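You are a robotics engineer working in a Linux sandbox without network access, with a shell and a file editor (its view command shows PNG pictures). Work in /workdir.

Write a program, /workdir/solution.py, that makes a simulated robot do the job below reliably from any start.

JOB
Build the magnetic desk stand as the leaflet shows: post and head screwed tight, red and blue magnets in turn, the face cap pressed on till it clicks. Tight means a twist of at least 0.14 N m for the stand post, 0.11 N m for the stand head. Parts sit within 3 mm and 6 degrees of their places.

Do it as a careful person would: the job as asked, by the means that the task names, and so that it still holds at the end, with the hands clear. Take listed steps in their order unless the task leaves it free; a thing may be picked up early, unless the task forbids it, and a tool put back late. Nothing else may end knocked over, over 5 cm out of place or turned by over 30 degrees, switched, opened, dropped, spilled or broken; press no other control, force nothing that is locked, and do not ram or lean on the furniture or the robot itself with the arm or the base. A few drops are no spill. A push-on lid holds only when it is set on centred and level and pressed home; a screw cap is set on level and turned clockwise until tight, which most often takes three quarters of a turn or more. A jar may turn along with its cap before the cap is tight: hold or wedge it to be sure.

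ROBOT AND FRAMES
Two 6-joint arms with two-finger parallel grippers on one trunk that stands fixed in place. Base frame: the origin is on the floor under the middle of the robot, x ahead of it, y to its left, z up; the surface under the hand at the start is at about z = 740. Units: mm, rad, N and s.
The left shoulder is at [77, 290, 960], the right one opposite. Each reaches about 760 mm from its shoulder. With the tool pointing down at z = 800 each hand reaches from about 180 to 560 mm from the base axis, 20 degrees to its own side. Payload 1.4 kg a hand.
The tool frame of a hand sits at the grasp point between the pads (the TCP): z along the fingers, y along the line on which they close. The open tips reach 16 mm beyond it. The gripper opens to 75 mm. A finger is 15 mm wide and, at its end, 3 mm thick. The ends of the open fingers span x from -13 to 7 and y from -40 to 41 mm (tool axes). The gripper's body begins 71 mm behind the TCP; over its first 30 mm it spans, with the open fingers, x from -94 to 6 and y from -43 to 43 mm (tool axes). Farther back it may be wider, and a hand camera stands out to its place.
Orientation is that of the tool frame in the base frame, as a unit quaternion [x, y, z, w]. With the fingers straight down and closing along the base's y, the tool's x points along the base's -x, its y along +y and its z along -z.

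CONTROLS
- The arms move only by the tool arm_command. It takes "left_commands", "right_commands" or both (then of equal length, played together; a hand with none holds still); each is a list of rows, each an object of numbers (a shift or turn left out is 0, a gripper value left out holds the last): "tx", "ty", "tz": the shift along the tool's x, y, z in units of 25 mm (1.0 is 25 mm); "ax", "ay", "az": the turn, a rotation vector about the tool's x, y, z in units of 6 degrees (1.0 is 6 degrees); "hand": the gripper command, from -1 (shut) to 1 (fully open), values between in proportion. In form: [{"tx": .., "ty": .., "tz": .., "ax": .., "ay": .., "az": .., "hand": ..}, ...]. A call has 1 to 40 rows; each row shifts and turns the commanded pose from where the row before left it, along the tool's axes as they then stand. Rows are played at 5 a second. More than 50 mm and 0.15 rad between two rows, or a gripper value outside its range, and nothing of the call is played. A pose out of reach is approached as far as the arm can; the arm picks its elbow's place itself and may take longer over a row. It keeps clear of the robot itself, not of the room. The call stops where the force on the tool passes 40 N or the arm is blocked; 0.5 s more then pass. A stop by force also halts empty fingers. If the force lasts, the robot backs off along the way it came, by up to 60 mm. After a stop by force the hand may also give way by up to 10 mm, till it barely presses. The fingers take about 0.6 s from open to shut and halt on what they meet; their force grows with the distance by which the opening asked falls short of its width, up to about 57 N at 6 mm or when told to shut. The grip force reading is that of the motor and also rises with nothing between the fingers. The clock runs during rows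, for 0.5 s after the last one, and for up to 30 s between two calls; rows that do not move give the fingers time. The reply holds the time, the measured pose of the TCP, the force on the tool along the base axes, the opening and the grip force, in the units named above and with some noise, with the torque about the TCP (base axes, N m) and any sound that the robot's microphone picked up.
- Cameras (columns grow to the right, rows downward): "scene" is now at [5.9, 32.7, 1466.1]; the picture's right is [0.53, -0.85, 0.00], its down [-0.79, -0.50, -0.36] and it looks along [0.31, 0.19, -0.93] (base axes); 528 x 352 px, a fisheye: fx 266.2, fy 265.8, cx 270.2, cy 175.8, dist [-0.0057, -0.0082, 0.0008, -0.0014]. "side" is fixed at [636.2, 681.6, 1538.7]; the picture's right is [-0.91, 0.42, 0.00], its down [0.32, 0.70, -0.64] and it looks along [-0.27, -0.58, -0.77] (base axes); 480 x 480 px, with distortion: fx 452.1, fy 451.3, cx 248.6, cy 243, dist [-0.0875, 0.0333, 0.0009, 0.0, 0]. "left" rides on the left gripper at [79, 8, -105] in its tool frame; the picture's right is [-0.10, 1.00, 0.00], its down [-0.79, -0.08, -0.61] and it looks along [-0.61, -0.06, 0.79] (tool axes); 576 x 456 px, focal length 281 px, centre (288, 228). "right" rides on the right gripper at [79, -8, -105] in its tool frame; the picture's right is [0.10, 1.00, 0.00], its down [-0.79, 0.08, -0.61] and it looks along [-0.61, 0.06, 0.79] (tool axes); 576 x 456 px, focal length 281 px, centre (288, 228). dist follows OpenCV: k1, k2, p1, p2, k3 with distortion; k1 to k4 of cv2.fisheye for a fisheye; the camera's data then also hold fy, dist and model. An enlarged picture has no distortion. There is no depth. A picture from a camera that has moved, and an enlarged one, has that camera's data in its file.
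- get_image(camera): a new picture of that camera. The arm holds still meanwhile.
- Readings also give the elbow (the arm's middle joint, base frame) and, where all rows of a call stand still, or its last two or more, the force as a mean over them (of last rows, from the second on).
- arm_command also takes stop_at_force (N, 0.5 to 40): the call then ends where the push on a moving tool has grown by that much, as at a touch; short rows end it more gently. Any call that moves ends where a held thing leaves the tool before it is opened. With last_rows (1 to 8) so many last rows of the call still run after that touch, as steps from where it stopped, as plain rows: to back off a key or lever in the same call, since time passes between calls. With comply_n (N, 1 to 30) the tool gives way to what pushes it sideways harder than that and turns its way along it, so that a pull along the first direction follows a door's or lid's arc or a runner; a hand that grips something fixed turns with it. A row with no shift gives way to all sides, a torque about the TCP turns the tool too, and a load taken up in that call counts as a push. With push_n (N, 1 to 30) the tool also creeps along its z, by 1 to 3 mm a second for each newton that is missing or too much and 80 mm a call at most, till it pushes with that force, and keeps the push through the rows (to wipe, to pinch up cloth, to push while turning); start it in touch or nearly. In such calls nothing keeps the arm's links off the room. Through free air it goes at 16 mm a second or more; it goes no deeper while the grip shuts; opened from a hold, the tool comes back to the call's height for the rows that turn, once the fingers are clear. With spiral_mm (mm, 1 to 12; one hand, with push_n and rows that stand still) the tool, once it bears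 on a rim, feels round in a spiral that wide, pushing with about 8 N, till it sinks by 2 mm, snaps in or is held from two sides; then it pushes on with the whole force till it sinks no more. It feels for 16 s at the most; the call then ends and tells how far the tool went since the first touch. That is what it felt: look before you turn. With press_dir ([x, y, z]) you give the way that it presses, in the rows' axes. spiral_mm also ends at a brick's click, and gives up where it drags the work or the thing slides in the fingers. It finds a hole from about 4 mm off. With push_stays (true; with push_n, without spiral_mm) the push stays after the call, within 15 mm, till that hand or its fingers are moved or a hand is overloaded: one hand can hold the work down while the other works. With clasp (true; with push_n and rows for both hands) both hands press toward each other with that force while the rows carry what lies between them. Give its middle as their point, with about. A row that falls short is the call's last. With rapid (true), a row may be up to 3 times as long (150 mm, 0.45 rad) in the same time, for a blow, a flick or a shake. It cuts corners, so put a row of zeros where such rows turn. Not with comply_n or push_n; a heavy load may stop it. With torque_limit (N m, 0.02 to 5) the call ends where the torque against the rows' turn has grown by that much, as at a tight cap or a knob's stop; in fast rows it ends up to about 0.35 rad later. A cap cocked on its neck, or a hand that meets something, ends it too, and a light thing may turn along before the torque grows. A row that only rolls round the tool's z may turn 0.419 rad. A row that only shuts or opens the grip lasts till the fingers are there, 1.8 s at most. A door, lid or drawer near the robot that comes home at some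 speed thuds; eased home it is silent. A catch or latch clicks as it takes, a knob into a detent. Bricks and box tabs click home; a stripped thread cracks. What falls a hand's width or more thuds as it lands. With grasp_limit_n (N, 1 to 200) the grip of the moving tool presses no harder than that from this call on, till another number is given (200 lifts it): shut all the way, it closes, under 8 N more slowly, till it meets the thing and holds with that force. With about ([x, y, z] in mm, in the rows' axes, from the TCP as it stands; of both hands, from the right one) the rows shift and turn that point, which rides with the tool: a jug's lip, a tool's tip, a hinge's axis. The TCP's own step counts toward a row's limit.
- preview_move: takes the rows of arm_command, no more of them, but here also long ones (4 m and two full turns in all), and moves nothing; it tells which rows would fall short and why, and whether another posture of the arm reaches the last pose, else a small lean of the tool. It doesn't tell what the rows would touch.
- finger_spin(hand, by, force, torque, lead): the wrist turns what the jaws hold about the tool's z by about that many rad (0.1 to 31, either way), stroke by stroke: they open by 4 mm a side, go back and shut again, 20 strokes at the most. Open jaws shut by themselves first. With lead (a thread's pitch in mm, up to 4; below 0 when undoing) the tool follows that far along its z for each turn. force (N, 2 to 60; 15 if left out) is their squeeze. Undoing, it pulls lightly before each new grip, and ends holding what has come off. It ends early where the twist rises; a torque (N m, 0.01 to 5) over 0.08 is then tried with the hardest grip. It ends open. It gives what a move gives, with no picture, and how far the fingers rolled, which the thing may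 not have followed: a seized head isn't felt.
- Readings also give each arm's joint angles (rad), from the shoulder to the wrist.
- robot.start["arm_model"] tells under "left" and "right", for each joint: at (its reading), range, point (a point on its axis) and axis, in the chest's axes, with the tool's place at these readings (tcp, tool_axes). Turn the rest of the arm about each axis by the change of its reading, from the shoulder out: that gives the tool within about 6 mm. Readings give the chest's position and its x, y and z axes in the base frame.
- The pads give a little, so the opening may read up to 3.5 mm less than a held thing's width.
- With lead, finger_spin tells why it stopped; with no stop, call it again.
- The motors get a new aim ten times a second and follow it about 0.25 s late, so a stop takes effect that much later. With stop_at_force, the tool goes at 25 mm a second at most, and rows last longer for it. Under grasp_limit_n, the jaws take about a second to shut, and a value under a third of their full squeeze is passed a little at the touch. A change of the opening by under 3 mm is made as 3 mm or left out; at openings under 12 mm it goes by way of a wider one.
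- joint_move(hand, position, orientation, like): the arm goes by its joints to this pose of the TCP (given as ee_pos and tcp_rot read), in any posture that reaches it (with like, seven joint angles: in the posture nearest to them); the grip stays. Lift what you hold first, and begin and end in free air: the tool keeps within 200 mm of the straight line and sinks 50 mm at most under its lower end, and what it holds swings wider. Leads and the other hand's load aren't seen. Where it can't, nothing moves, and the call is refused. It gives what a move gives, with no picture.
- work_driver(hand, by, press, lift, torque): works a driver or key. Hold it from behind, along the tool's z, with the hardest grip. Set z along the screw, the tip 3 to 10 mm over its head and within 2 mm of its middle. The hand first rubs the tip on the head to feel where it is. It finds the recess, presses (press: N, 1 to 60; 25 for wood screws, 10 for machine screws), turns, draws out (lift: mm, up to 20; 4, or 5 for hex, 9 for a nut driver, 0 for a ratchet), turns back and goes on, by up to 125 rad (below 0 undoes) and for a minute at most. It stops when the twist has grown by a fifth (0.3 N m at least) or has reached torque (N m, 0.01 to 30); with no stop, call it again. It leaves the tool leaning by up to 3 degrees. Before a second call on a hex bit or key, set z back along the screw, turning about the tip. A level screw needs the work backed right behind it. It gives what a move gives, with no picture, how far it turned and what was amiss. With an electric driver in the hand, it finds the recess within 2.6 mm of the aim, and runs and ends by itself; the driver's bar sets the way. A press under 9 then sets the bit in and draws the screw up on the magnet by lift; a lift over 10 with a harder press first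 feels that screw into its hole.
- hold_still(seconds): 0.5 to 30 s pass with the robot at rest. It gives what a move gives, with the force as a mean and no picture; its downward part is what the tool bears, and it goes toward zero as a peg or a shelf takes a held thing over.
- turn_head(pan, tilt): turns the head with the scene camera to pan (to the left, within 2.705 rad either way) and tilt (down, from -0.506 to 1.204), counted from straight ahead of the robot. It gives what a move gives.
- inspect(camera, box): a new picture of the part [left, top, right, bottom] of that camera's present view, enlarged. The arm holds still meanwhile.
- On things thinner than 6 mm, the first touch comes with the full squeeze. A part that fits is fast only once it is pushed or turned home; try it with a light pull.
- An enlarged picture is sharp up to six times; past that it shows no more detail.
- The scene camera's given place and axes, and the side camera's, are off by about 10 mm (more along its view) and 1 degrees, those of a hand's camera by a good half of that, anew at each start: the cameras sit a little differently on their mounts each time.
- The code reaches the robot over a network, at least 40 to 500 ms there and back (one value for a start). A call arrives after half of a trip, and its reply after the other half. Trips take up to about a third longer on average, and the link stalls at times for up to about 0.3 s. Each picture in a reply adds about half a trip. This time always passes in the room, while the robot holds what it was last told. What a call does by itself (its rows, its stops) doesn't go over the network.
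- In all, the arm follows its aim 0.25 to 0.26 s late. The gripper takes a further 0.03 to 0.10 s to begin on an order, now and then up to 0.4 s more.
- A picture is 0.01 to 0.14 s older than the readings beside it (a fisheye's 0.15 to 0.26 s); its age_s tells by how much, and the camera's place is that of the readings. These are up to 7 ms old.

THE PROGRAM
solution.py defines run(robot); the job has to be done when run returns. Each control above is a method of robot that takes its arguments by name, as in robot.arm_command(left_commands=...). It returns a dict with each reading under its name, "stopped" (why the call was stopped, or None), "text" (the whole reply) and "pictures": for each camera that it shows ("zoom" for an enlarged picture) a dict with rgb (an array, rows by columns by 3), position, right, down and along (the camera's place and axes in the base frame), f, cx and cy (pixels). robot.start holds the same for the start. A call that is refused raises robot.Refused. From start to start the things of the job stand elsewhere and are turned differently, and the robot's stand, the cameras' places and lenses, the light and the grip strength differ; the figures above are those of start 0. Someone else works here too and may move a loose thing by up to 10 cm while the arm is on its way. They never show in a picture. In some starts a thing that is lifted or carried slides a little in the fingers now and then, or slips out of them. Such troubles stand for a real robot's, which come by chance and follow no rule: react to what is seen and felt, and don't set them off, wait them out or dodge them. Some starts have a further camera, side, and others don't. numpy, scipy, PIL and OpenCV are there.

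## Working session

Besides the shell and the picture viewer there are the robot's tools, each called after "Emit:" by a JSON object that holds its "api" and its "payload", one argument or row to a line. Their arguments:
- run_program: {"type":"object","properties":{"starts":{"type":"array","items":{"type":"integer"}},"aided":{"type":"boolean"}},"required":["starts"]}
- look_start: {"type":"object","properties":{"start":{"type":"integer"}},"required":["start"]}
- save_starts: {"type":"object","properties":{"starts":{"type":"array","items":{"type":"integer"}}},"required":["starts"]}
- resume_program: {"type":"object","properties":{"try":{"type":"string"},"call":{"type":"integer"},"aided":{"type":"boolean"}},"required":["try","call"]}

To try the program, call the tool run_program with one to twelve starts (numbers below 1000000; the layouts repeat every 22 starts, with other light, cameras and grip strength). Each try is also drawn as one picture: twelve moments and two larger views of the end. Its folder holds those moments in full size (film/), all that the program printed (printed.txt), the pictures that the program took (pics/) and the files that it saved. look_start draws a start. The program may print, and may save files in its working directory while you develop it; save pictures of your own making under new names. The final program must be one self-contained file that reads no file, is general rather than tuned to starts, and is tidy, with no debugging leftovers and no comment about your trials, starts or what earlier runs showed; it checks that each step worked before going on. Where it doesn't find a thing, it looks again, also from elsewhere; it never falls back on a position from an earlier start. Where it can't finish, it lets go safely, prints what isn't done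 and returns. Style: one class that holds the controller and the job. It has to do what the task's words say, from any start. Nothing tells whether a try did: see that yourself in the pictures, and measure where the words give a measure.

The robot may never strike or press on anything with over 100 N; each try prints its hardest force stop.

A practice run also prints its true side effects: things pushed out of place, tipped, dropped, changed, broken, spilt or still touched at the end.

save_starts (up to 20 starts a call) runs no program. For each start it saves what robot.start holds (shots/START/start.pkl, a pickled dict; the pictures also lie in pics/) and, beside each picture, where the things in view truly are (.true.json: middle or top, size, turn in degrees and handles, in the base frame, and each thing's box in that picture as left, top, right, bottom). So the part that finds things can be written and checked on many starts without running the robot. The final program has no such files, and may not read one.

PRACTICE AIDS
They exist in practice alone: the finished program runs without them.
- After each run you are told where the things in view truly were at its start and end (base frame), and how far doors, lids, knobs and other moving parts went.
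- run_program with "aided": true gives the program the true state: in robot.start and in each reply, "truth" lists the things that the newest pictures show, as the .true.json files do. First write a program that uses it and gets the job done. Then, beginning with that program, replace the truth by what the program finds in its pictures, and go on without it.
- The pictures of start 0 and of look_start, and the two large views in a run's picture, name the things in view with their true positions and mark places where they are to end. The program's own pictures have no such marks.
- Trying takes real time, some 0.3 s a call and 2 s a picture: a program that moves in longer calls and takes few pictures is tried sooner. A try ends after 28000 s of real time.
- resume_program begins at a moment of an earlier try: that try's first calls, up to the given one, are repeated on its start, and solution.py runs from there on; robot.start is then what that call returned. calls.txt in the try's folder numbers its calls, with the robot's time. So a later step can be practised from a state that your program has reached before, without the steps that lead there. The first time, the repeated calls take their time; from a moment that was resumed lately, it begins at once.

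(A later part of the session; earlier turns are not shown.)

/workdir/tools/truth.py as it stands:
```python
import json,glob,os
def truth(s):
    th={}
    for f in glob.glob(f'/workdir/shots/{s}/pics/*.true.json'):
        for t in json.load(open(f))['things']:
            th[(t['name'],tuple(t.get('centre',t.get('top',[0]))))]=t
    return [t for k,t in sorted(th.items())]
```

Emit:
{"api": "run_program", "payload": {
  "starts": [6],
  "aided": true
}}

```text
start 6: the program ran to its end; ended at 2 s after 4 calls; force stops 0; side effects: none; picture: runs/003_start6/film.png
truly, at the start (base frame, mm): ballast weight middle [445.0, 235.0, 759.0], turned -87.0 degrees; ballast weight middle [510.0, 235.0, 759.0], turned -94.0 degrees; foot cover middle [569.0, 453.0, 764.0], turned 141.0 degrees; trim ring middle [465.0, 365.0, 757.0], turned -90.0 degrees; red magnet middle [457.0, -37.0, 758.0], turned 111.0 degrees; blue magnet middle [675.0, -92.0, 758.0], turned 127.0 degrees; red magnet middle [380.0, 156.0, 746.0], turned 88.0 degrees; blue magnet middle [384.0, 44.0, 746.0], turned 88.0 degrees; red magnet middle [500.0, -166.0, 758.0], turned -90.0 degrees; blue magnet middle [440.0, -166.0, 758.0], turned -90.0 degrees; stand post middle [615.0, 235.0, 800.0], turned -90.0 degrees; stand head middle [595.0, -24.0, 763.0], turned 178.0 degrees; face cap middle [711.0, -191.0, 755.0], turned 77.0 degrees; desk stand pallet middle [540.0, 100.0, 751.0], turned -90.0 degrees; stand foot middle [580.0, 100.0, 780.0], turned -90.0 degrees
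truly, at the end (base frame, mm): ballast weight middle [445.0, 235.0, 759.0], turned -87.0 degrees; ballast weight middle [510.0, 235.0, 759.0], turned -94.0 degrees; foot cover middle [569.0, 453.0, 764.0], turned 141.0 degrees; trim ring middle [465.0, 365.0, 757.0], turned -90.0 degrees; red magnet middle [457.0, -37.0, 758.0], turned 111.0 degrees; blue magnet middle [675.0, -92.0, 758.0], turned 127.0 degrees; red magnet middle [380.0, 156.0, 746.0], turned 88.0 degrees; blue magnet middle [384.0, 44.0, 746.0], turned 88.0 degrees; red magnet middle [500.0, -166.0, 758.0], turned -90.0 degrees; blue magnet middle [440.0, -166.0, 758.0], turned -90.0 degrees; stand post middle [615.0, 235.0, 800.0], turned -90.0 degrees; stand head middle [595.0, -24.0, 763.0], turned 178.0 degrees; face cap middle [711.0, -191.0, 755.0], turned 77.0 degrees; desk stand pallet middle [540.0, 100.0, 751.0], turned -90.0 degrees; stand foot middle [580.0, 100.0, 780.0], turned -90.0 degrees
g': array([ 0.7277,  0.0731, -0.682 ]), 'f': 621.3, 'cx': 264.4, 'cy': 362.0, 'age_s': 0.217} (528, 528, 3)
{'position': array([  47.5,    9.4, 1501.6]), 'right': array([ 0.1  , -0.995,  0.   ]), 'down': array([-0.6786, -0.0682, -0.7314]), 'along': array([ 0.7277,  0.0731, -0.682 ]), 'f': 1349.8, 'cx': 265.2, 'cy': 401.9, 'age_s': 0.206} (528, 528, 3)
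['Refused', 'start']
[{'name': 'ballast weight', 'centre': [445.0, 235.0, 759.0], 'size': [54.0, 20.0, 15.0], 'yaw': -87.0, 'tilt': 0, 'foot_top_z': [752.0, 767.0]}, {'name': 'ballast weight', 'centre': [510.0, 235.0, 759.0], 'size': [54.0, 20.0, 15.0], 'yaw': -94.0, 'tilt': 0, 'foot_top_z': [752.0, 767.0]}, {'name': 'foot cover', 'centre': [569.0, 453.0, 764.0], 'size': [100.0, 100.0, 25.0], 'yaw': 141.0, 'tilt': 14, 'foot_top_z': [735.0, 793.0]}, {'name': 'trim ring', 'centre': [465.0, 365.0, 757.0], 'size': [24.0, 24.0, 10.0], 'yaw': -90.0, 'tilt': 0, 'foot_top_z': [752.0, 762.0]}, {'name': 'red magnet', 'centre': [457.0, -37.0, 758.0], 'size': [12.0, 12.0, 12.0], 'yaw': 111.0, 'tilt': 0, 'foot_top_z': [752.0, 764.0]}, {'name': 'blue magnet', 'centre': [675.0, -92.0, 758.0], 'size': [12.0, 12.0, 12.0], 'yaw': 127.0, 'tilt': 0, 'foot_top_z': [752.0, 764.0]}, {'name': 'red magnet', 'centre': [380.0, 156.0, 746.0], 'size': [12.0, 12.0, 12.0], 'yaw': 88.0, 'tilt': 90, 'foot_top_z': [737.0, 754.0]}, {'name': 'blue magnet', 'centre': [384.0, 44.0, 746.0], 'size': [12.0, 12.0, 12.0], 'yaw': 88.0, 'tilt': 90, 'foot_top_z': [738.0, 753.0]}, {'name': 'red magnet', 'centre': [500.0, -166.0, 758.0], 'size': [12.0, 12.0, 12.0], 'yaw': -90.0, 'tilt': 0, 'foot_top_z': [752.0, 764.0]}, {'name': 'blue magnet', 'centre': [440.0, -166.0, 758.0], 'size': [12.0, 12.0, 12.0], 'yaw': -90.0, 'tilt': 0, 'foot_top_z': [752.0, 764.0]}, {'name': 'stand post', 'centre': [615.0, 235.0, 800.0], 'size': [20.0, 20.0, 96.0], 'yaw': -90.0, 'tilt': 0, 'foot_top_z': [752.0, 848.0]}, {'name': 'stand head', 'centre': [595.0, -24.0, 763.0], 'size': [59.0, 59.0, 23.0], 'yaw': 178.0, 'tilt': 0, 'foot_top_z': [752.0, 775.0]}, {'name': 'face cap', 'centre': [711.0, -191.0, 755.0], 'size': [59.0, 59.0, 16.0], 'yaw':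 77.0, 'tilt': 14, 'foot_top_z': [738.0, 771.0]}, {'name': 'desk stand pallet', 'centre': [540.0, 100.0, 751.0], 'size': [700.0, 300.0, 23.0], 'yaw': -90.0, 'tilt': 0, 'foot_top_z': [740.0, 763.0]}, {'name': 'stand foot', 'centre': [580.0, 100.0, 780.0], 'size': [100.0, 100.0, 56.0], 'yaw': -90.0, 'tilt': 0, 'foot_top_z': [752.0, 808.0]}]
```

```bash
cd /workdir; ls -R runs/003_start6; cat runs/003_start6/printed.txt | head -70; cat runs/003_start6/calls.txt
```

```text
runs/003_start6:
calls.txt
film
film.png
pics
printed.txt
solution.py

runs/003_start6/film:
00_0s.png
01_0s.png
02_0s.png
03_1s.png
04_1s.png
05_1s.png
06_1s.png
07_1s.png
08_1s.png
09_2s.png
10_2s.png
11_2s.png

runs/003_start6/pics:
000_left.json
000_left.png
000_right.json
000_right.png
000_scene.json
000_scene.png
000_side.json
000_side.png
002_scene.json
002_scene.png
003_zoom.json
003_zoom.png
004_zoom.json
004_zoom.png
t: 1.3
left_ee_pos: [316.2, 241.3, 965.8]
left_tcp_rot: [0.004, 1.0, 0.005, 0.004]
left_wrist_force: [0.6, 0.6, -0.1]
left_moment: [-0.01, 0.01, 0.02]
left_gripper_width: 75.1
left_finger_force: 0.0
left_joint angles: [0.201, 0.124, 0.0, 1.747, 1.265, 1.583, 0.192]
left_elbow: [112.2, 289.2, 1222.0]
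right_ee_pos: [282.5, -426.9, 963.2]
right_tcp_rot: [0.009, 1.0, -0.003, -0.012]
right_wrist_force: [0.3, -0.8, -0.3]
right_moment: [0.01, 0.01, 0.03]
right_gripper_width: 75.1
right_finger_force: 0.0
right_joint angles: [-0.438, 0.108, 0.0, 1.782, 1.269, 1.587, -0.421]
right_elbow: [104.0, -320.9, 1222.0]
chest position: [-0.0, -0.1, 959.9]
chest axes: [[1.0, 0.0, 0.0], [0.0, 1.0, 0.0], [0.0, 0.0, 1.0]]
head pan, tilt: [0.099, 0.75]
dict_keys(['stopped', 'text', 't', 'left_ee_pos', 'left_tcp_rot', 'left_wrist_force', 'left_moment', 'left_gripper_width', 'left_finger_force', 'left_joint angles', 'left_elbow', 'right_ee_pos', 'right_tcp_rot', 'right_wrist_force', 'right_moment', 'right_gripper_width', 'right_finger_force', 'right_joint angles', 'right_elbow', 'chest position', 'chest axes', 'head pan, tilt', 'truth', 'pictures'])
taken
2.33 times; it has an f, cx and cy of its own
{'position': array([  47.5,    9.4, 1501.6]), 'right': array([ 0.1  , -0.995,  0.   ]), 'down': array([-0.6786, -0.0682, -0.7314]), 'along': array([ 0.7277,  0.0731, -0.682 ]), 'f': 621.3, 'cx': 264.4, 'cy': 362.0, 'age_s': 0.217} (528, 528, 3)
{'position': array([  47.5,    9.4, 1501.6]), 'right': array([ 0.1  , -0.995,  0.   ]), 'down': array([-0.6786, -0.0682, -0.7314]), 'along': array([ 0.7277,  0.0731, -0.682 ]), 'f': 1349.8, 'cx': 265.2, 'cy': 401.9, 'age_s': 0.206} (528, 528, 3)
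['Refused', 'start']
[{'name': 'ballast weight', 'centre': [445.0, 235.0, 759.0], 'size': [54.0, 20.0, 15.0], 'yaw': -87.0, 'tilt': 0, 'foot_top_z': [752.0, 767.0]}, {'name': 'ballast weight', 'centre': [510.0, 235.0, 759.0], 'size': [54.0, 20.0, 15.0], 'yaw': -94.0, 'tilt': 0, 'foot_top_z': [752.0, 767.0]}, {'name': 'foot cover', 'centre': [569.0, 453.0, 764.0], 'size': [100.0, 100.0, 25.0], 'yaw': 141.0, 'tilt': 14, 'foot_top_z': [735.0, 793.0]}, {'name': 'trim ring', 'centre': [465.0, 365.0, 757.0], 'size': [24.0, 24.0, 10.0], 'yaw': -90.0, 'tilt': 0, 'foot_top_z': [752.0, 762.0]}, {'name': 'red magnet', 'centre': [457.0, -37.0, 758.0], 'size': [12.0, 12.0, 12.0], 'yaw': 111.0, 'tilt': 0, 'foot_top_z': [752.0, 764.0]}, {'name': 'blue magnet', 'centre': [675.0, -92.0, 758.0], 'size': [12.0, 12.0, 12.0], 'yaw': 127.0, 'tilt': 0, 'foot_top_z': [752.0, 764.0]}, {'name': 'red magnet', 'centre': [380.0, 156.0, 746.0], 'size': [12.0, 12.0, 12.0], 'yaw': 88.0, 'tilt': 90, 'foot_top_z': [737.0, 754.0]}, {'name': 'blue magnet', 'centre': [384.0, 44.0, 746.0], 'size': [12.0, 12.0, 12.0], 'yaw': 88.0, 'tilt': 90, 'foot_top_z': [738.0, 753.0]}, {'name': 'red magnet', 'centre': [500.0, -166.0, 758.0], 'size': [12.0, 12.0, 12.0], 'yaw': -90.0, 'tilt': 0, 'foot_top_z': [752.0, 764.0]}, {'name': 'blue magnet', 'centre': [440.0, -166.0, 758.0], 'size': [12.0, 12.0, 12.0], 'yaw': -90.0, 'tilt': 0, 'foot_top_z': [752.0, 764.0]}, {'name': 'stand post', 'centre': [615.0, 235.0, 800.0], 'size': [20.0, 20.0, 96.0], 'yaw': -90.0, 'tilt': 0, 'foot_top_z': [752.0, 848.0]}, {'name': 'stand head', 'centre': [595.0, -24.0, 763.0], 'size': [59.0, 59.0, 23.0], 'yaw': 178.0, 'tilt': 0, 'foot_top_z': [752.0, 775.0]}, {'name': 'face cap', 'centre': [711.0, -191.0, 755.0], 'size': [59.0, 59.0, 16.0], 'yaw':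 77.0, 'tilt': 14, 'foot_top_z': [738.0, 771.0]}, {'name': 'desk stand pallet', 'centre': [540.0, 100.0, 751.0], 'size': [700.0, 300.0, 23.0], 'yaw': -90.0, 'tilt': 0, 'foot_top_z': [740.0, 763.0]}, {'name': 'stand foot', 'centre': [580.0, 100.0, 780.0], 'size': [100.0, 100.0, 56.0], 'yaw': -90.0, 'tilt': 0, 'foot_top_z': [752.0, 808.0]}]
1 1.3 s turn_head
2 1.5 s get_image
3 1.8 s inspect
4 2.1 s inspect
```

View /workdir/runs/003_start6/film.png

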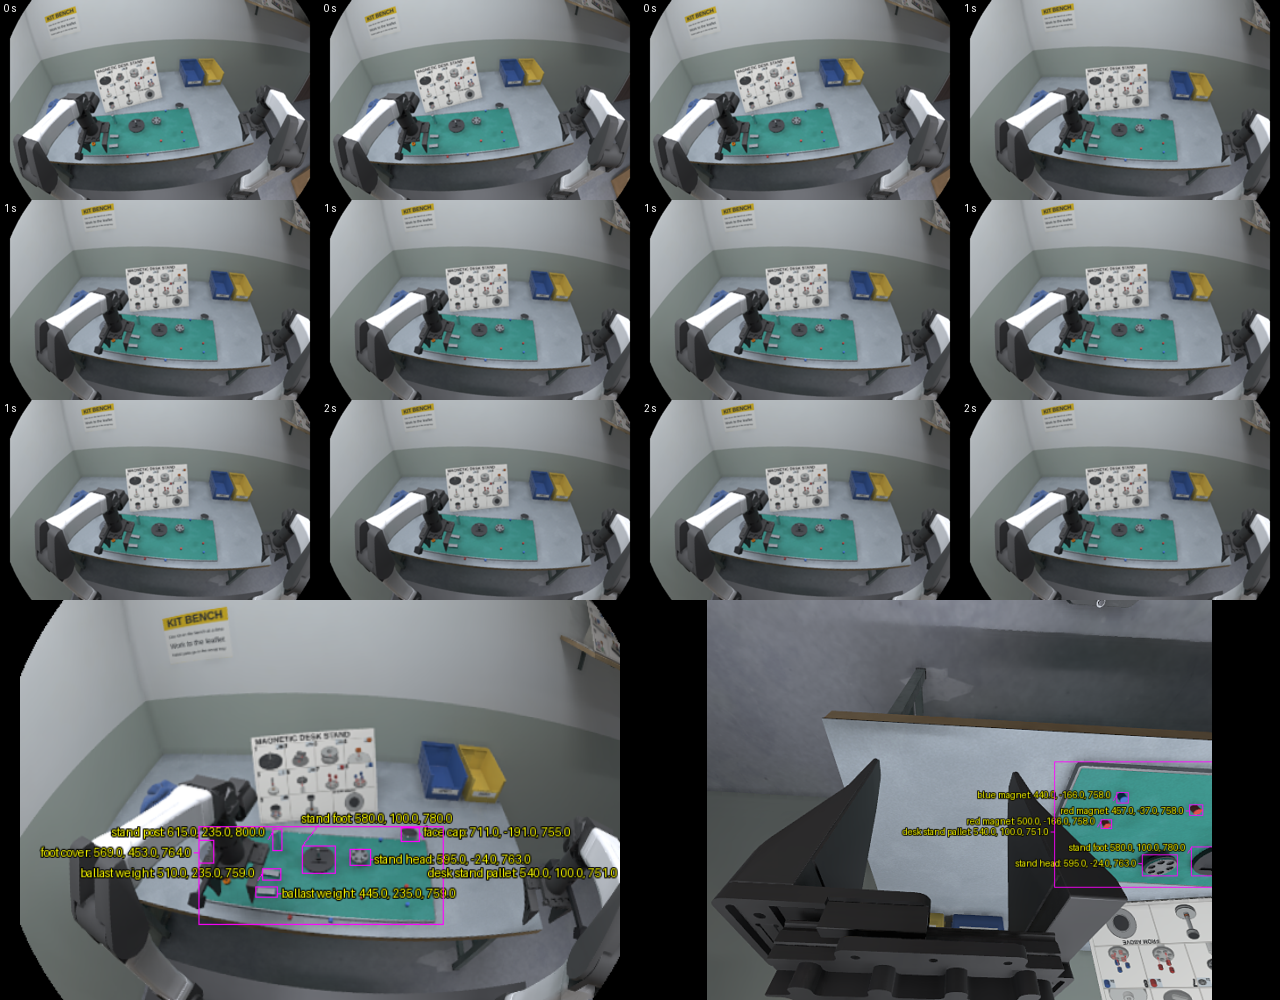

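```bash
cd /workdir; cat > solution.py <<'E'
import numpy as np
def run(robot):
    r=robot.turn_head(pan=0.1,tilt=0.75)
    for x in (190,255):
        for y in (100,140):
            r=robot.inspect(camera='scene',box=[x,y,x+70,y+55])
    r=robot.inspect(camera='scene',box=[230,195,320,245])
E
```

```text
(no output)
```

Emit:
{"api": "run_program", "payload": {
  "starts": [6]
}}

```text
start 6: the program ran to its end; ended at 3 s after 6 calls; force stops 0; side effects: none; picture: runs/004_start6/film.png
truly, at the start (base frame, mm): ballast weight middle [445.0, 235.0, 759.0], turned -87.0 degrees; ballast weight middle [510.0, 235.0, 759.0], turned -94.0 degrees; foot cover middle [569.0, 453.0, 764.0], turned 141.0 degrees; trim ring middle [465.0, 365.0, 757.0], turned -90.0 degrees; red magnet middle [457.0, -37.0, 758.0], turned 111.0 degrees; blue magnet middle [675.0, -92.0, 758.0], turned 127.0 degrees; red magnet middle [380.0, 156.0, 746.0], turned 88.0 degrees; blue magnet middle [384.0, 44.0, 746.0], turned 88.0 degrees; red magnet middle [500.0, -166.0, 758.0], turned -90.0 degrees; blue magnet middle [440.0, -166.0, 758.0], turned -90.0 degrees; stand post middle [615.0, 235.0, 800.0], turned -90.0 degrees; stand head middle [595.0, -24.0, 763.0], turned 178.0 degrees; face cap middle [711.0, -191.0, 755.0], turned 77.0 degrees; desk stand pallet middle [540.0, 100.0, 751.0], turned -90.0 degrees; stand foot middle [580.0, 100.0, 780.0], turned -90.0 degrees
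truly, at the end (base frame, mm): ballast weight middle [445.0, 235.0, 759.0], turned -87.0 degrees; ballast weight middle [510.0, 235.0, 759.0], turned -94.0 degrees; foot cover middle [569.0, 453.0, 764.0], turned 141.0 degrees; trim ring middle [465.0, 365.0, 757.0], turned -90.0 degrees; red magnet middle [457.0, -37.0, 758.0], turned 111.0 degrees; blue magnet middle [675.0, -92.0, 758.0], turned 127.0 degrees; red magnet middle [380.0, 156.0, 746.0], turned 88.0 degrees; blue magnet middle [384.0, 44.0, 746.0], turned 88.0 degrees; red magnet middle [500.0, -166.0, 758.0], turned -90.0 degrees; blue magnet middle [440.0, -166.0, 758.0], turned -90.0 degrees; stand post middle [615.0, 235.0, 800.0], turned -90.0 degrees; stand head middle [595.0, -24.0, 763.0], turned 178.0 degrees; face cap middle [711.0, -191.0, 755.0], turned 77.0 degrees; desk stand pallet middle [540.0, 100.0, 751.0], turned -90.0 degrees; stand foot middle [580.0, 100.0, 780.0], turned -90.0 degrees
```

View /workdir/runs/003_start6/pics/003_zoom.png

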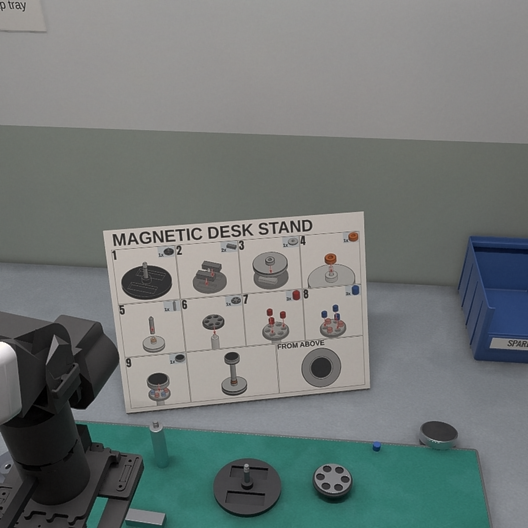

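```bash
cd /workdir; cat > solution.py <<'E'
import numpy as np
def run(robot):
    r=robot.turn_head(pan=0.1,tilt=0.75)
    r=robot.inspect(camera='scene',box=[212,115,312,205])
    for x in (215,260):
        for y in (130,155):
            r=robot.inspect(camera='scene',box=[x,y,x+48,y+48])
    r=robot.inspect(camera='scene',box=[240,205,305,245])
E
python3 -c "
from PIL import Image
import glob
W=Image.new('RGB',(528*3,528*2))
for i,f in enumerate(sorted(glob.glob('runs/004_start6/pics/*zoom.png'))):
    W.paste(Image.open(f).convert('RGB'),((i%3)*528,(i//3)*528))
W.save('v/m.png')
"
```

```text
(no output)
```

View /workdir/v/m.png

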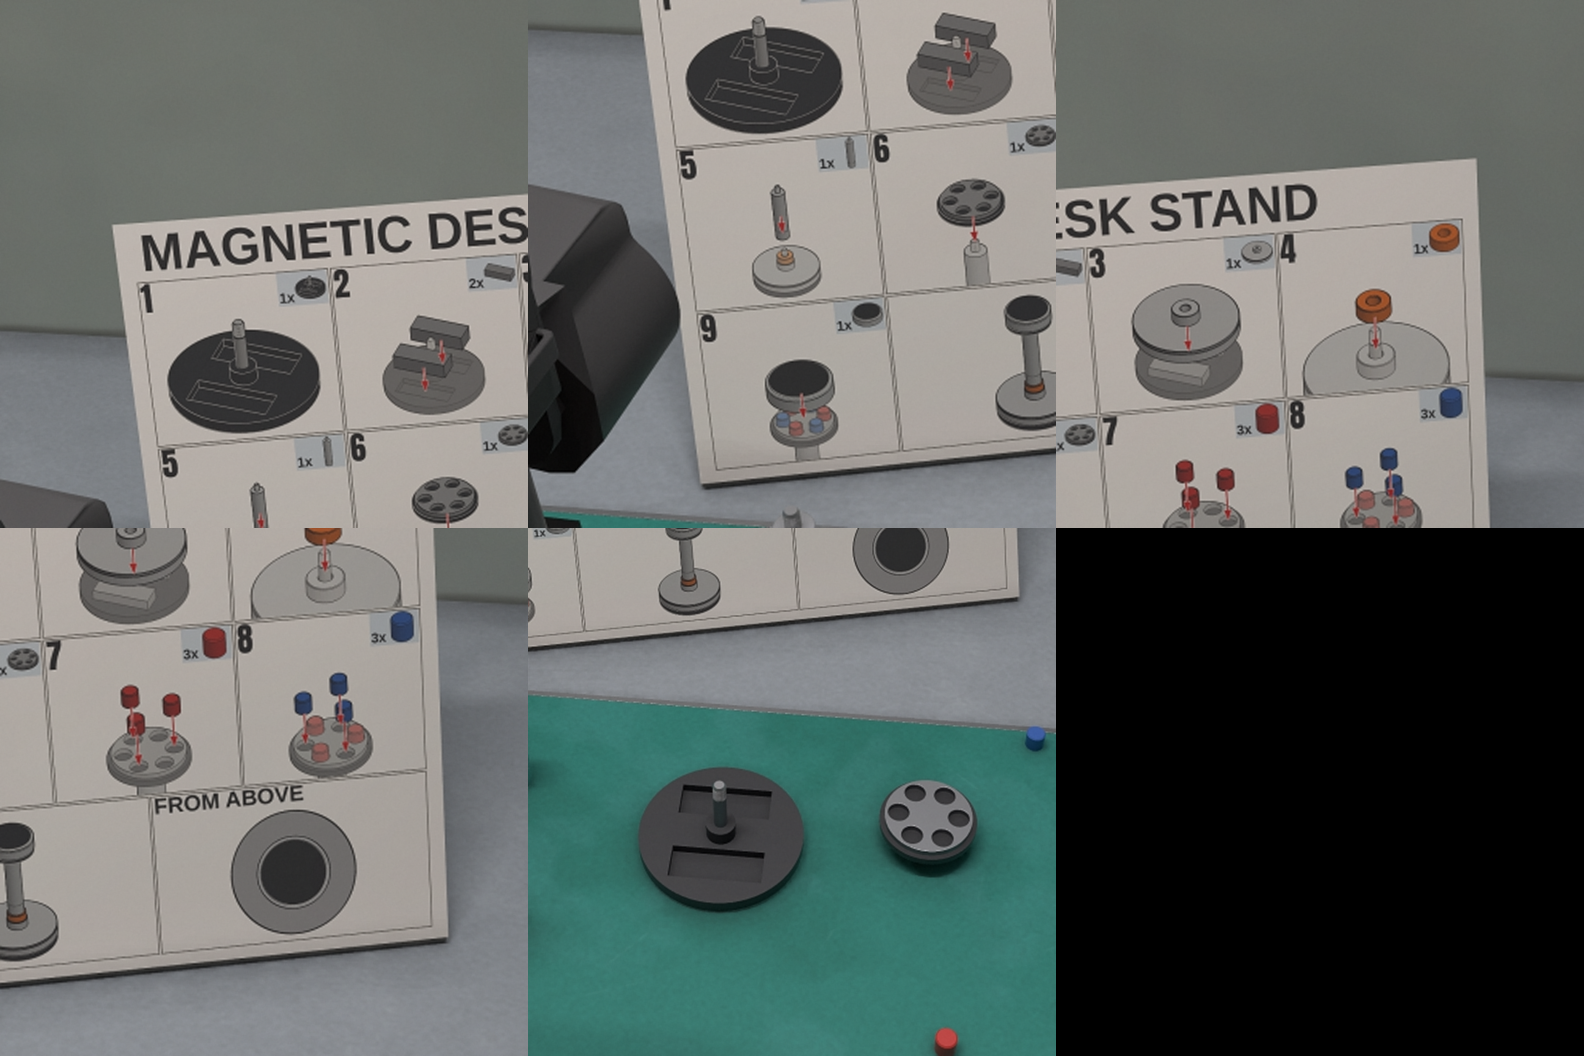

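```bash
cd /workdir
cat > tools/camerr.py <<'E'
import json,sys,numpy as np,pickle
from scipy.optimize import least_squares
from scipy.spatial.transform import Rotation as Ro
np.set_printoptions(precision=1,suppress=True,linewidth=200)
for s in range(24):
  d=pickle.load(open(f'shots/{s}/start.pkl','rb'))
  for cam in('left','right'):
    c=d[cam] if cam in d else d['pictures'][cam]
    T=json.load(open(f'shots/{s}/pics/000_{cam}.true.json'))['things']
    P=[];U=[]
    for t in T:
        if 'box' in t and t['name'].split()[-1] in('magnet','ring','weight'):
            b=t['box']
            if b[0]<2 or b[2]>573: continue
            P.append(t['centre']);U.append([(b[0]+b[2])/2,(b[1]+b[3])/2])
    if len(P)<6: continue
    P=np.array(P);U=np.array(U)
    R=np.array([c['right'],c['down'],c['along']]).T;p=np.array(c['position'])
    def res(x):
        R2=Ro.from_rotvec(x[3:]).as_matrix()@R
        q=(P-p-x[:3])@R2
        return np.r_[(q[:,:2]/q[:,2:]*c['f']+[c['cx'],c['cy']]-U).ravel(),x[:3]/15]
    r=least_squares(res,np.zeros(6),loss='soft_l1')
    tcp=np.array(d[cam+'_ee_pos'])
    t2=Ro.from_rotvec(r.x[3:]).apply(tcp-p)+p+r.x[:3]
    print(s,cam,len(P),'dcam',r.x[:3],'rot deg',np.degrees(r.x[3:]),'dtcp',t2-tcp,'rms %.1f'%np.sqrt(np.mean(r.fun[:-3]**2)),'raw',np.mean(res(np.zeros(6))[:-3].reshape(-1,2),0))
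E
python3 tools/camerr.py
```

```text
0 left 9 dcam [10.   7.1 -4.5] rot deg [-1.3  3.1  2.1] dtcp [ 4.5  7.4 -8.3] rms 0.2 raw [ 4.9 -6.5]
0 right 7 dcam [ 0.9 -0.5 -1.3] rot deg [-0.3  1.2  0.7] dtcp [-1.5 -0.  -3. ] rms 0.1 raw [ 0.8 -7.1]
1 left 9 dcam [ 2.5 10.  -5.4] rot deg [ 2.8  0.8 -4.8] dtcp [ 0.2  8.5 -7. ] rms 0.2 raw [  4.8 -16.4]
1 right 6 dcam [-0.9  3.4  1.7] rot deg [-0.9 -0.1  0.5] dtcp [-0.7  2.5  1.8] rms 0.2 raw [ 0.5 -3.1]
2 left 6 dcam [ 7.6 15.3  2.3] rot deg [ 1.3  3.9 -5.7] dtcp [-0.8 10.2 -3.1] rms 0.2 raw [ 12.7 -21.5]
2 right 8 dcam [-2.1 -3.7  3.2] rot deg [ 0.8  1.9 -0.2] dtcp [-5.6 -2.5  0.7] rms 0.2 raw [ 3.5 -9.7]
3 left 9 dcam [-12.5  -7.5  -8.1] rot deg [-2.2 -3.  -0.9] dtcp [ -7.3 -12.7  -3.4] rms 0.2 raw [-17.6   7.3]
4 left 6 dcam [-5.9 -0.6 -9.5] rot deg [ 3.2 -3.2 -2.3] dtcp [-0.4  2.1 -5.4] rms 0.2 raw [14.8  2.8]
4 right 6 dcam [  7.  -14.2   5.6] rot deg [-2.4  3.3 -0. ] dtcp [  0.9 -18.8   0.9] rms 0.3 raw [-22.4 -13.3]
5 left 8 dcam [-5.7  6.9  7.7] rot deg [ 0.8  0.6 -1.2] dtcp [-7.   6.6  6.7] rms 0.2 raw [ 3.9 -9.5]
5 right 9 dcam [-4.5  6.3  0.5] rot deg [-1.3 -2.1 -0.9] dtcp [-0.6  2.6  3.2] rms 0.2 raw [-6.4  8.3]
6 left 8 dcam [-3.3  5.5  9.2] rot deg [-0.3  1.  -2. ] dtcp [-5.5  2.2  7.9] rms 0.2 raw [-8.6 -5.5]
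7 left 7 dcam [ 1.   4.7 -4.4] rot deg [ 1.3  0.8 -2.3] dtcp [-0.8  3.9 -5.6] rms 0.1 raw [  4.  -10.6]
7 right 8 dcam [-11.6   4.7   9.7] rot deg [ 0.9 -2.7 -0.1] dtcp [-6.6  6.2 13.7] rms 0.4 raw [ 9.1 10.8]
8 left 7 dcam [ 7.3 -5.2  0.5] rot deg [ 2.9 -0.1  0.7] dtcp [7.6 1.1 0.3] rms 0.2 raw [16.3  5.6]
9 left 6 dcam [-10.8  -1.3   5.4] rot deg [ 0.6 -1.   2.2] dtcp [-8.7  2.9  6.7] rms 0.2 raw [ 6.1 -0.8]
9 right 7 dcam [ 0.7 -2.1 -0.4] rot deg [-0.3  1.7  0.9] dtcp [-2.7 -1.5 -2.7] rms 0.2 raw [-0.7 -9.6]
10 left 7 dcam [13.8  5.5  0.3] rot deg [1.4 4.4 3. ] dtcp [ 6.  12.  -5.5] rms 0.5 raw [ 17.7 -14.1]
11 left 9 dcam [-2.9  4.6 -4.6] rot deg [-0.9 -1.   0.5] dtcp [-1.   3.6 -3.1] rms 0.2 raw [0.5 2.8]
11 right 6 dcam [-0.8  0.5 -6.7] rot deg [ 2.4 -1.  -1. ] dtcp [ 1.3  3.5 -4.8] rms 0.2 raw [10.9  6.4]
12 right 9 dcam [-4.1  1.3  0.8] rot deg [-2.5 -0.8  2.4] dtcp [-3.   0.1  1.5] rms 0.2 raw [-3.6 -3.4]
13 left 7 dcam [ 5.8 14.1 -3.1] rot deg [-2.2  2.3 -4.4] dtcp [ 0.4  4.2 -5.6] rms 0.1 raw [-18.1 -11.6]
14 left 7 dcam [-4.3 -2.8 -3.8] rot deg [ 0.7 -0.8  0.8] dtcp [-2.9 -0.3 -2.8] rms 0.2 raw [ 5.  -0.7]
14 right 8 dcam [ 4.7  2.9 -1.7] rot deg [-2.2  2.2 -1.1] dtcp [ 0.6 -2.7 -4.9] rms 0.1 raw [-11.6 -10. ]
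15 left 9 dcam [-1.6 -7.4  8.4] rot deg [-0.9  1.6  6.8] dtcp [-3.7  0.   6.4] rms 0.2 raw [8.4 4.4]
15 right 6 dcam [-17.1   7.4 -10. ] rot deg [ 3.  -5.7  3.4] dtcp [-7.8 17.6 -1.1] rms 0.1 raw [29.8 16.9]
16 right 6 dcam [-5.9  4.2 -0. ] rot deg [ 0.6 -0.6 -2. ] dtcp [-4.4  2.5  0.9] rms 0.7 raw [4.6 0.7]
17 left 6 dcam [-5.3 -3.3  5.6] rot deg [0.7 0.6 1.4] dtcp [-6.3 -0.   4.7] rms 0.3 raw [ 3.3 -7. ]
17 right 8 dcam [-0.9  2.1 -2.2] rot deg [ 0.6 -1.2  3.6] dtcp [ 0.6  8.3 -0.4] rms 0.2 raw [13.6  2. ]
18 right 6 dcam [-1.7  6.9 -1.2] rot deg [ 0.8 -0.4 -4.2] dtcp [-0.4  2.6 -0.5] rms 0.1 raw [1.6 0.6]
19 left 6 dcam [8.7 4.8 0.6] rot deg [ 2.8 -1.5 -3.6] dtcp [11.   4.7  2.4] rms 0.2 raw [15.9  7.3]
19 right 7 dcam [-6.7 11.7 -6.4] rot deg [ 2.2 -1.9 -6.4] dtcp [-2.4  6.7 -3.4] rms 0.2 raw [ 1.8 13.1]
20 right 8 dcam [-4.1  8.4  0.6] rot deg [ 1.  -0.6 -5.1] dtcp [-2.4  3.1  1.6] rms 0.1 raw [-6.  5.]
21 right 9 dcam [-2.1  3.2 -9.1] rot deg [ 3.4 -1.7 -0.3] dtcp [ 1.   8.9 -6.1] rms 0.2 raw [15.9  7.1]
22 left 9 dcam [ 9.2  3.8 -2.7] rot deg [-0.7  4.4  1.2] dtcp [ 1.2  4.  -8.2] rms 0.2 raw [  2.4 -13.9]
22 right 7 dcam [ 1.2 -2.7 -8. ] rot deg [-0.1  2.2  1.1] dtcp [ -3.1  -1.4 -10.9] rms 0.2 raw [  0.8 -14.1]
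23 right 7 dcam [-8.7 -0.2  3.5] rot deg [-2.5 -0.7  0.5] dtcp [-7.5 -4.   4.1] rms 0.6 raw [-9.3 -3.5]
```

```bash
cd /workdir; python3 -c "
import pickle,numpy as np
from scipy.spatial.transform import Rotation as Ro
np.set_printoptions(precision=2,suppress=True,linewidth=200)
for s in range(0,24,2):
  d=pickle.load(open(f'shots/{s}/start.pkl','rb'))
  for h in('left','right'):
    c=d[h];R=Ro.from_quat(d[h+'_tcp_rot']).as_matrix();p=np.array(d[h+'_ee_pos'])
    C=np.array([c['right'],c['down'],c['along']]).T
    print(s,h,p,R.T@(c['position']-p),(R.T@C)[:,2],(R.T@C)[:,0],c['f'],c['cx'],c['cy'],d['arm_model'][h]['point'][0],d['chest position'])
  print('   scene',d['scene']['position'],d['scene']['f'],d['head pan, tilt'],'side' in d)
"
python3 -c "
from PIL import Image
W=Image.new('RGB',(576*3,456*2))
for i,(s,c) in enumerate([(2,'left'),(2,'right'),(5,'left'),(14,'right'),(11,'right'),(12,'left')]):
    W.paste(Image.open(f'shots/{s}/pics/000_{c}.png').convert('RGB'),((i%3)*576,(i//3)*456))
W.save('v/m.png')
"
```

```text
Traceback (most recent call last):
  File "<string>", line 8, in <module>
    c=d[h];R=Ro.from_quat(d[h+'_tcp_rot']).as_matrix();p=np.array(d[h+'_ee_pos'])
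      ~^^^
KeyError: 'left'
```

View /workdir/v/m.png

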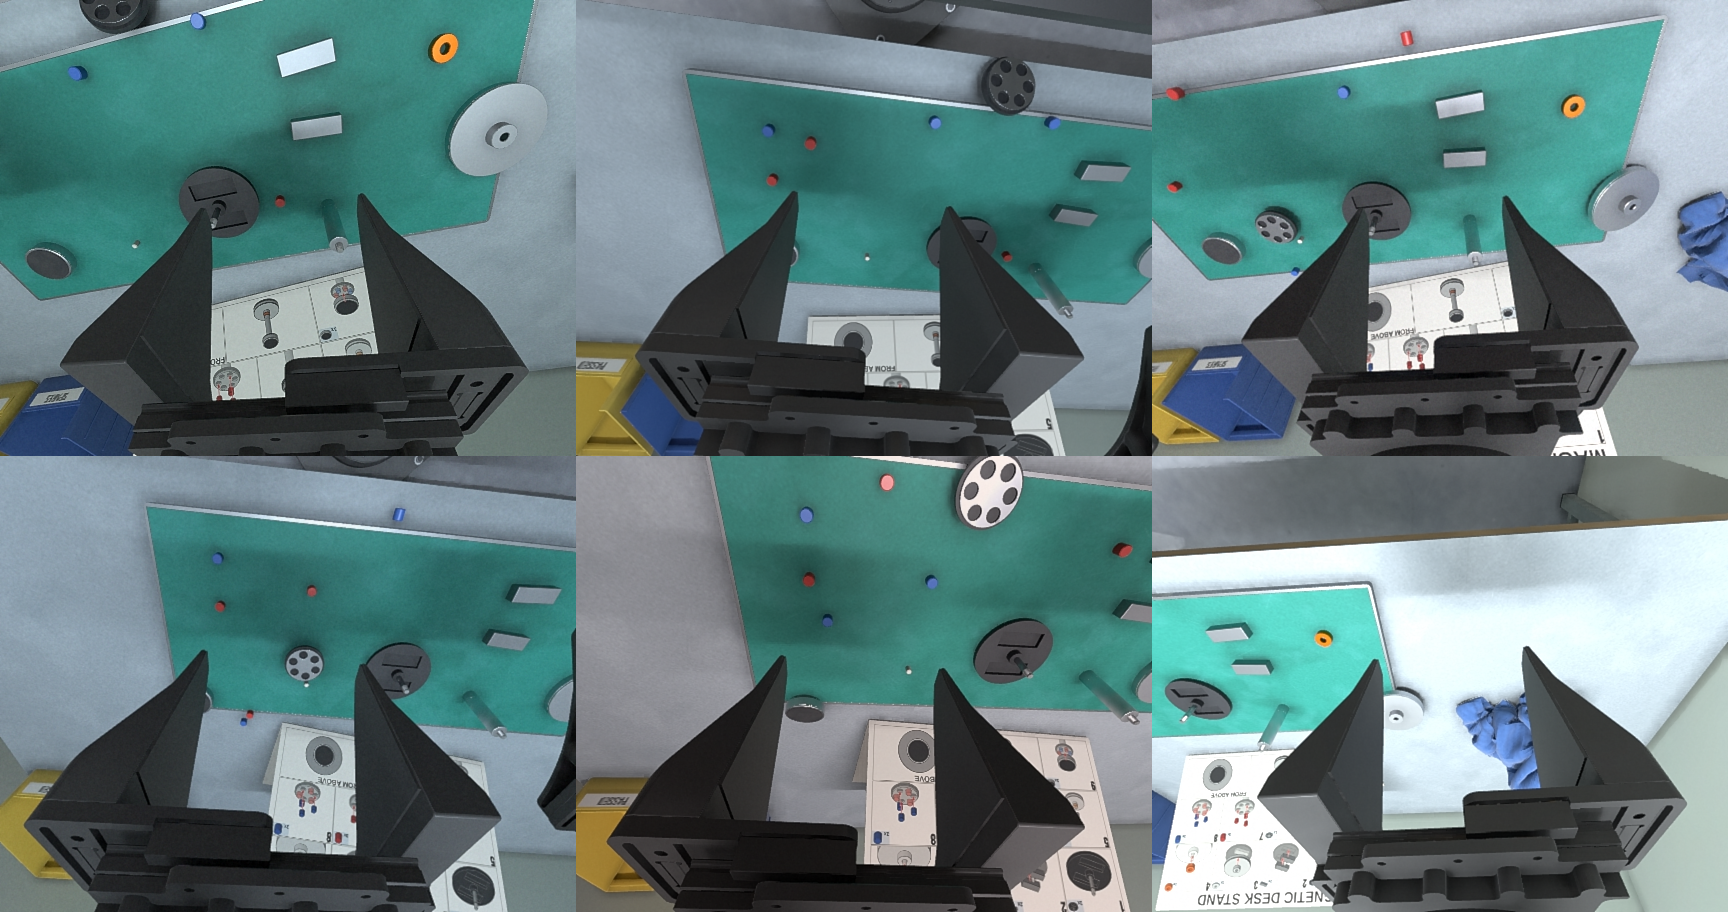

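```bash
cd /workdir; mkdir -p dev; cat > dev/mini.py <<'E'
import numpy as np, pickle, os
from scipy.spatial.transform import Rotation as Ro
np.set_printoptions(precision=2,suppress=True,linewidth=200)
def pose(r,h):
    T=np.eye(4);T[:3,:3]=Ro.from_quat(r[h+'_tcp_rot']).as_matrix();T[:3,3]=r[h+'_ee_pos'];return T
def mk(p,yaw=0,pitch=0,roll=0):
    T=np.eye(4);T[:3,:3]=Ro.from_euler('z',yaw,degrees=True).as_matrix()@np.diag([-1.,1,-1])@Ro.from_euler('YX',[-pitch,roll],degrees=True).as_matrix();T[:3,3]=p;return T
def rows(A,B,step=30,turn=0.12,hand=None):
    d=B[:3,3]-A[:3,3];w=Ro.from_matrix(A[:3,:3].T@B[:3,:3]).as_rotvec()
    n=max(1,int(np.ceil(max(np.linalg.norm(d)/step,np.linalg.norm(w)/turn))))
    out=[]
    for i in range(n):
        R=A[:3,:3]@Ro.from_rotvec(w*i/n).as_matrix();t=R.T@d/n/25;a=np.degrees(w/n)/6
        o=dict(tx=t[0],ty=t[1],tz=t[2],ax=a[0],ay=a[1],az=a[2])
        if hand is not None:o['hand']=hand
        out.append({k:float(v) for k,v in o.items()})
    return out
def err(A,B):
    return B[:3,3]-A[:3,3],np.degrees(Ro.from_matrix(B[:3,:3]@A[:3,:3].T).as_rotvec())
E
cat dev/mini.py - > solution.py <<'E'
def run(robot):
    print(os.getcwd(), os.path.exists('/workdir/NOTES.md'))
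    h='left';r=robot.start;C=pose(r,h)
    def go(B,**k):
        nonlocal C,r
        r=robot.arm_command(left_commands=rows(C,B),**k);C=B.copy()
        print('cmd',B[:3,3],'err',*err(B,pose(r,h)),'F',r[h+'_wrist_force'],r[h+'_moment'],r['t'],list(r.get('pictures',{})),r[h+'_joint angles'])
    go(mk([400,200,900]))
    print(r['text'])
    for i in range(3): go(C)
    r=robot.hold_still(seconds=2);print('hold',*err(C,pose(r,h)));print(r['text'][-300:])
    for ax in range(3):
        for d in (1,1,1,1,2,-1,-1,-1,-1,-2):
            B=C.copy();B[ax,3]+=d;go(B)
    go(mk([500,100,900],0,25));go(C)
    go(mk([400,200,900],60,0));go(C)
    r=robot.preview_move(left_commands=rows(C,mk([700,100,800]),step=100));print(r['text'],r.keys())
    B=mk([400,200,900]);r=robot.joint_move(hand='left',position=[400,200,900],orientation=[0,1,0,0]);C=B;print(r['text'][-200:]);print(*err(B,pose(r,h)));go(C);go(C)
E
```

```text
(no output)
```

Emit:
{"api": "run_program", "payload": {
  "starts": [0]
}}

```text
start 0: the program ran to its end; ended at 49 s after 43 calls; force stops 0; side effects: none; picture: runs/005_start0/film.png
truly, at the start (base frame, mm): ballast weight middle [345.0, 185.0, 759.0], turned -87.0 degrees; ballast weight middle [410.0, 185.0, 759.0], turned -94.0 degrees; foot cover middle [530.0, 374.0, 764.0], turned -153.0 degrees; trim ring middle [365.0, 315.0, 757.0], turned -90.0 degrees; red magnet middle [608.0, 64.0, 746.0], turned 130.0 degrees; blue magnet middle [437.0, -108.0, 758.0], turned 151.0 degrees; red magnet middle [411.0, -69.0, 758.0], turned 22.0 degrees; blue magnet middle [298.0, -106.0, 758.0], turned -91.0 degrees; red magnet middle [400.0, -216.0, 758.0], turned -90.0 degrees; blue magnet middle [340.0, -216.0, 758.0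], turned -90.0 degrees; stand post middle [515.0, 185.0, 800.0], turned -90.0 degrees; stand head middle [543.0, -94.0, 763.0], turned 141.0 degrees; face cap middle [572.0, -243.0, 760.0], turned -43.0 degrees; desk stand pallet middle [440.0, 50.0, 751.0], turned -90.0 degrees; stand foot middle [480.0, 50.0, 780.0], turned -90.0 degrees
truly, at the end (base frame, mm): ballast weight middle [345.0, 185.0, 759.0], turned -87.0 degrees; ballast weight middle [410.0, 185.0, 759.0], turned -94.0 degrees; foot cover middle [530.0, 374.0, 764.0], turned -153.0 degrees; trim ring middle [365.0, 315.0, 757.0], turned -90.0 degrees; red magnet middle [608.0, 64.0, 746.0], turned 130.0 degrees; blue magnet middle [437.0, -108.0, 758.0], turned 151.0 degrees; red magnet middle [411.0, -69.0, 758.0], turned 22.0 degrees; blue magnet middle [298.0, -106.0, 758.0], turned -91.0 degrees; red magnet middle [400.0, -216.0, 758.0], turned -90.0 degrees; blue magnet middle [340.0, -216.0, 758.0], turned -90.0 degrees; stand post middle [515.0, 185.0, 800.0], turned -90.0 degrees; stand head middle [543.0, -94.0, 763.0], turned 141.0 degrees; face cap middle [572.0, -243.0, 760.0], turned -43.0 degrees; desk stand pallet middle [440.0, 50.0, 751.0], turned -90.0 degrees; stand foot middle [480.0, 50.0, 780.0], turned -90.0 degrees; desk stand leaflet middle [746.0, 27.0, 873.0], turned -85.0 degrees
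0. 904.] err [ 0.2  0.6 -1.5] [-0.23  0.11 -0.11] F [0.7, 0.5, 0.4] [-0.01, -0.06, -0.04] 32.5 [] [0.251, 0.511, 0.0, 1.489, 1.141, 1.567, 0.25]
cmd [400. 200. 906.] err [-0.1  0.7 -3.5] [-0.23  0.23 -0.11] F [-0.6, 1.0, 0.2] [-0.03, -0.05, 0.0] 33.5 [] [0.251, 0.511, 0.0, 1.489, 1.143, 1.567, 0.25]
cmd [400. 200. 905.] err [ 0.   0.7 -2.5] [-0.23  0.11 -0.11] F [-0.7, 0.8, 0.4] [-0.02, -0.01, 0.03] 34.6 [] [0.251, 0.511, 0.0, 1.489, 1.141, 1.567, 0.25]
cmd [400. 200. 904.] err [ 0.1  0.7 -1.6] [-0.23  0.11 -0.11] F [0.2, 0.1, 0.0] [-0.02, -0.01, -0.05] 35.6 [] [0.251, 0.511, 0.0, 1.489, 1.141, 1.567, 0.25]
cmd [400. 200. 903.] err [ 0.3  0.6 -0.7] [-0.23  0.11 -0.11] F [1.0, -0.3, 0.0] [-0.05, 0.02, 0.0] 36.7 [] [0.251, 0.511, 0.0, 1.489, 1.141, 1.567, 0.25]
cmd [400. 200. 902.] err [0.3 0.6 0.3] [-0.23  0.11 -0.11] F [-0.1, 0.1, 0.1] [0.07, -0.04, 0.0] 37.7 [] [0.251, 0.511, 0.0, 1.489, 1.141, 1.567, 0.25]
cmd [400. 200. 900.] err [0.5 0.6 2.4] [-0.23  0.   -0.11] F [0.0, 0.7, 0.7] [-0.01, 0.01, -0.04] 38.7 [] [0.251, 0.511, 0.0, 1.489, 1.14, 1.567, 0.25]
cmd [500. 100. 900.] err [-10.9   3.4   2.7] [-0.2   1.68 -1.22] F [-2.7, 0.6, -0.1] [0.01, 0.04, 0.0] 40.5 [] [0.45, 0.613, 0.0, 1.335, 0.819, 1.733, 0.401]
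cmd [500. 100. 900.] err [-6.6  3.2  3.7] [-0.1   0.51 -0.61] F [-2.7, 1.5, -0.2] [0.01, 0.06, -0.01] 41.5 [] [0.452, 0.613, 0.0, 1.335, 0.803, 1.747, 0.405]
cmd [400. 200. 900.] err [ 6.1  0.6 -7.6] [ 1.02  0.06 -1.59] F [3.2, -0.8, -0.5] [0.01, 0.0, -0.07] 44.5 [] [0.175, 0.436, 0.0, 1.639, 1.07, 1.588, 1.194]
cmd [400. 200. 900.] err [ 4.1  0.3 -7.7] [ 0.85  0.36 -0.92] F [2.8, -1.1, 0.5] [0.02, -0.04, -0.02] 45.5 [] [0.175, 0.431, 0.0, 1.648, 1.07, 1.585, 1.206]
left hand would fall short: row 4, 5, 6, 7, 8, 9 (row 4: joint 4 at its end (1 is at the shoulder); short by 7.0 mm and 0.017 rad; no clear posture reaches the last pose from here) dict_keys(['stopped', 'text', 'left hand would fall short', 'pictures'])
8, 0.0, 1.557, 1.408, 1.56, 0.473]
right_elbow: [119.0, -269.0, 1220.0]
chest position: [0.0, 0.1, 960.1]
chest axes: [[1.0, 0.0, 0.0], [0.0, 1.0, 0.0], [0.0, 0.0, 1.0]]
head pan, tilt: [0.562, 1.201]
[ 1.3 -1.5  1.2] [ 0.23 -0.92  4.81]
cmd [400. 200. 900.] err [0.5 1.7 1.4] [ 0.34 -0.92  0.8 ] F [-1.9, -0.2, -0.6] [0.0, -0.02, 0.03] 48.2 [] [0.253, 0.499, 0.0, 1.51, 1.119, 1.58, 0.267]
cmd [400. 200. 900.] err [0.5 1.7 1.4] [ 0.34 -0.92  0.8 ] F [-1.3, 0.4, -0.1] [0.0, -0.04, 0.04] 49.2 [] [0.253, 0.499, 0.0, 1.51, 1.119, 1.58, 0.267]
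```

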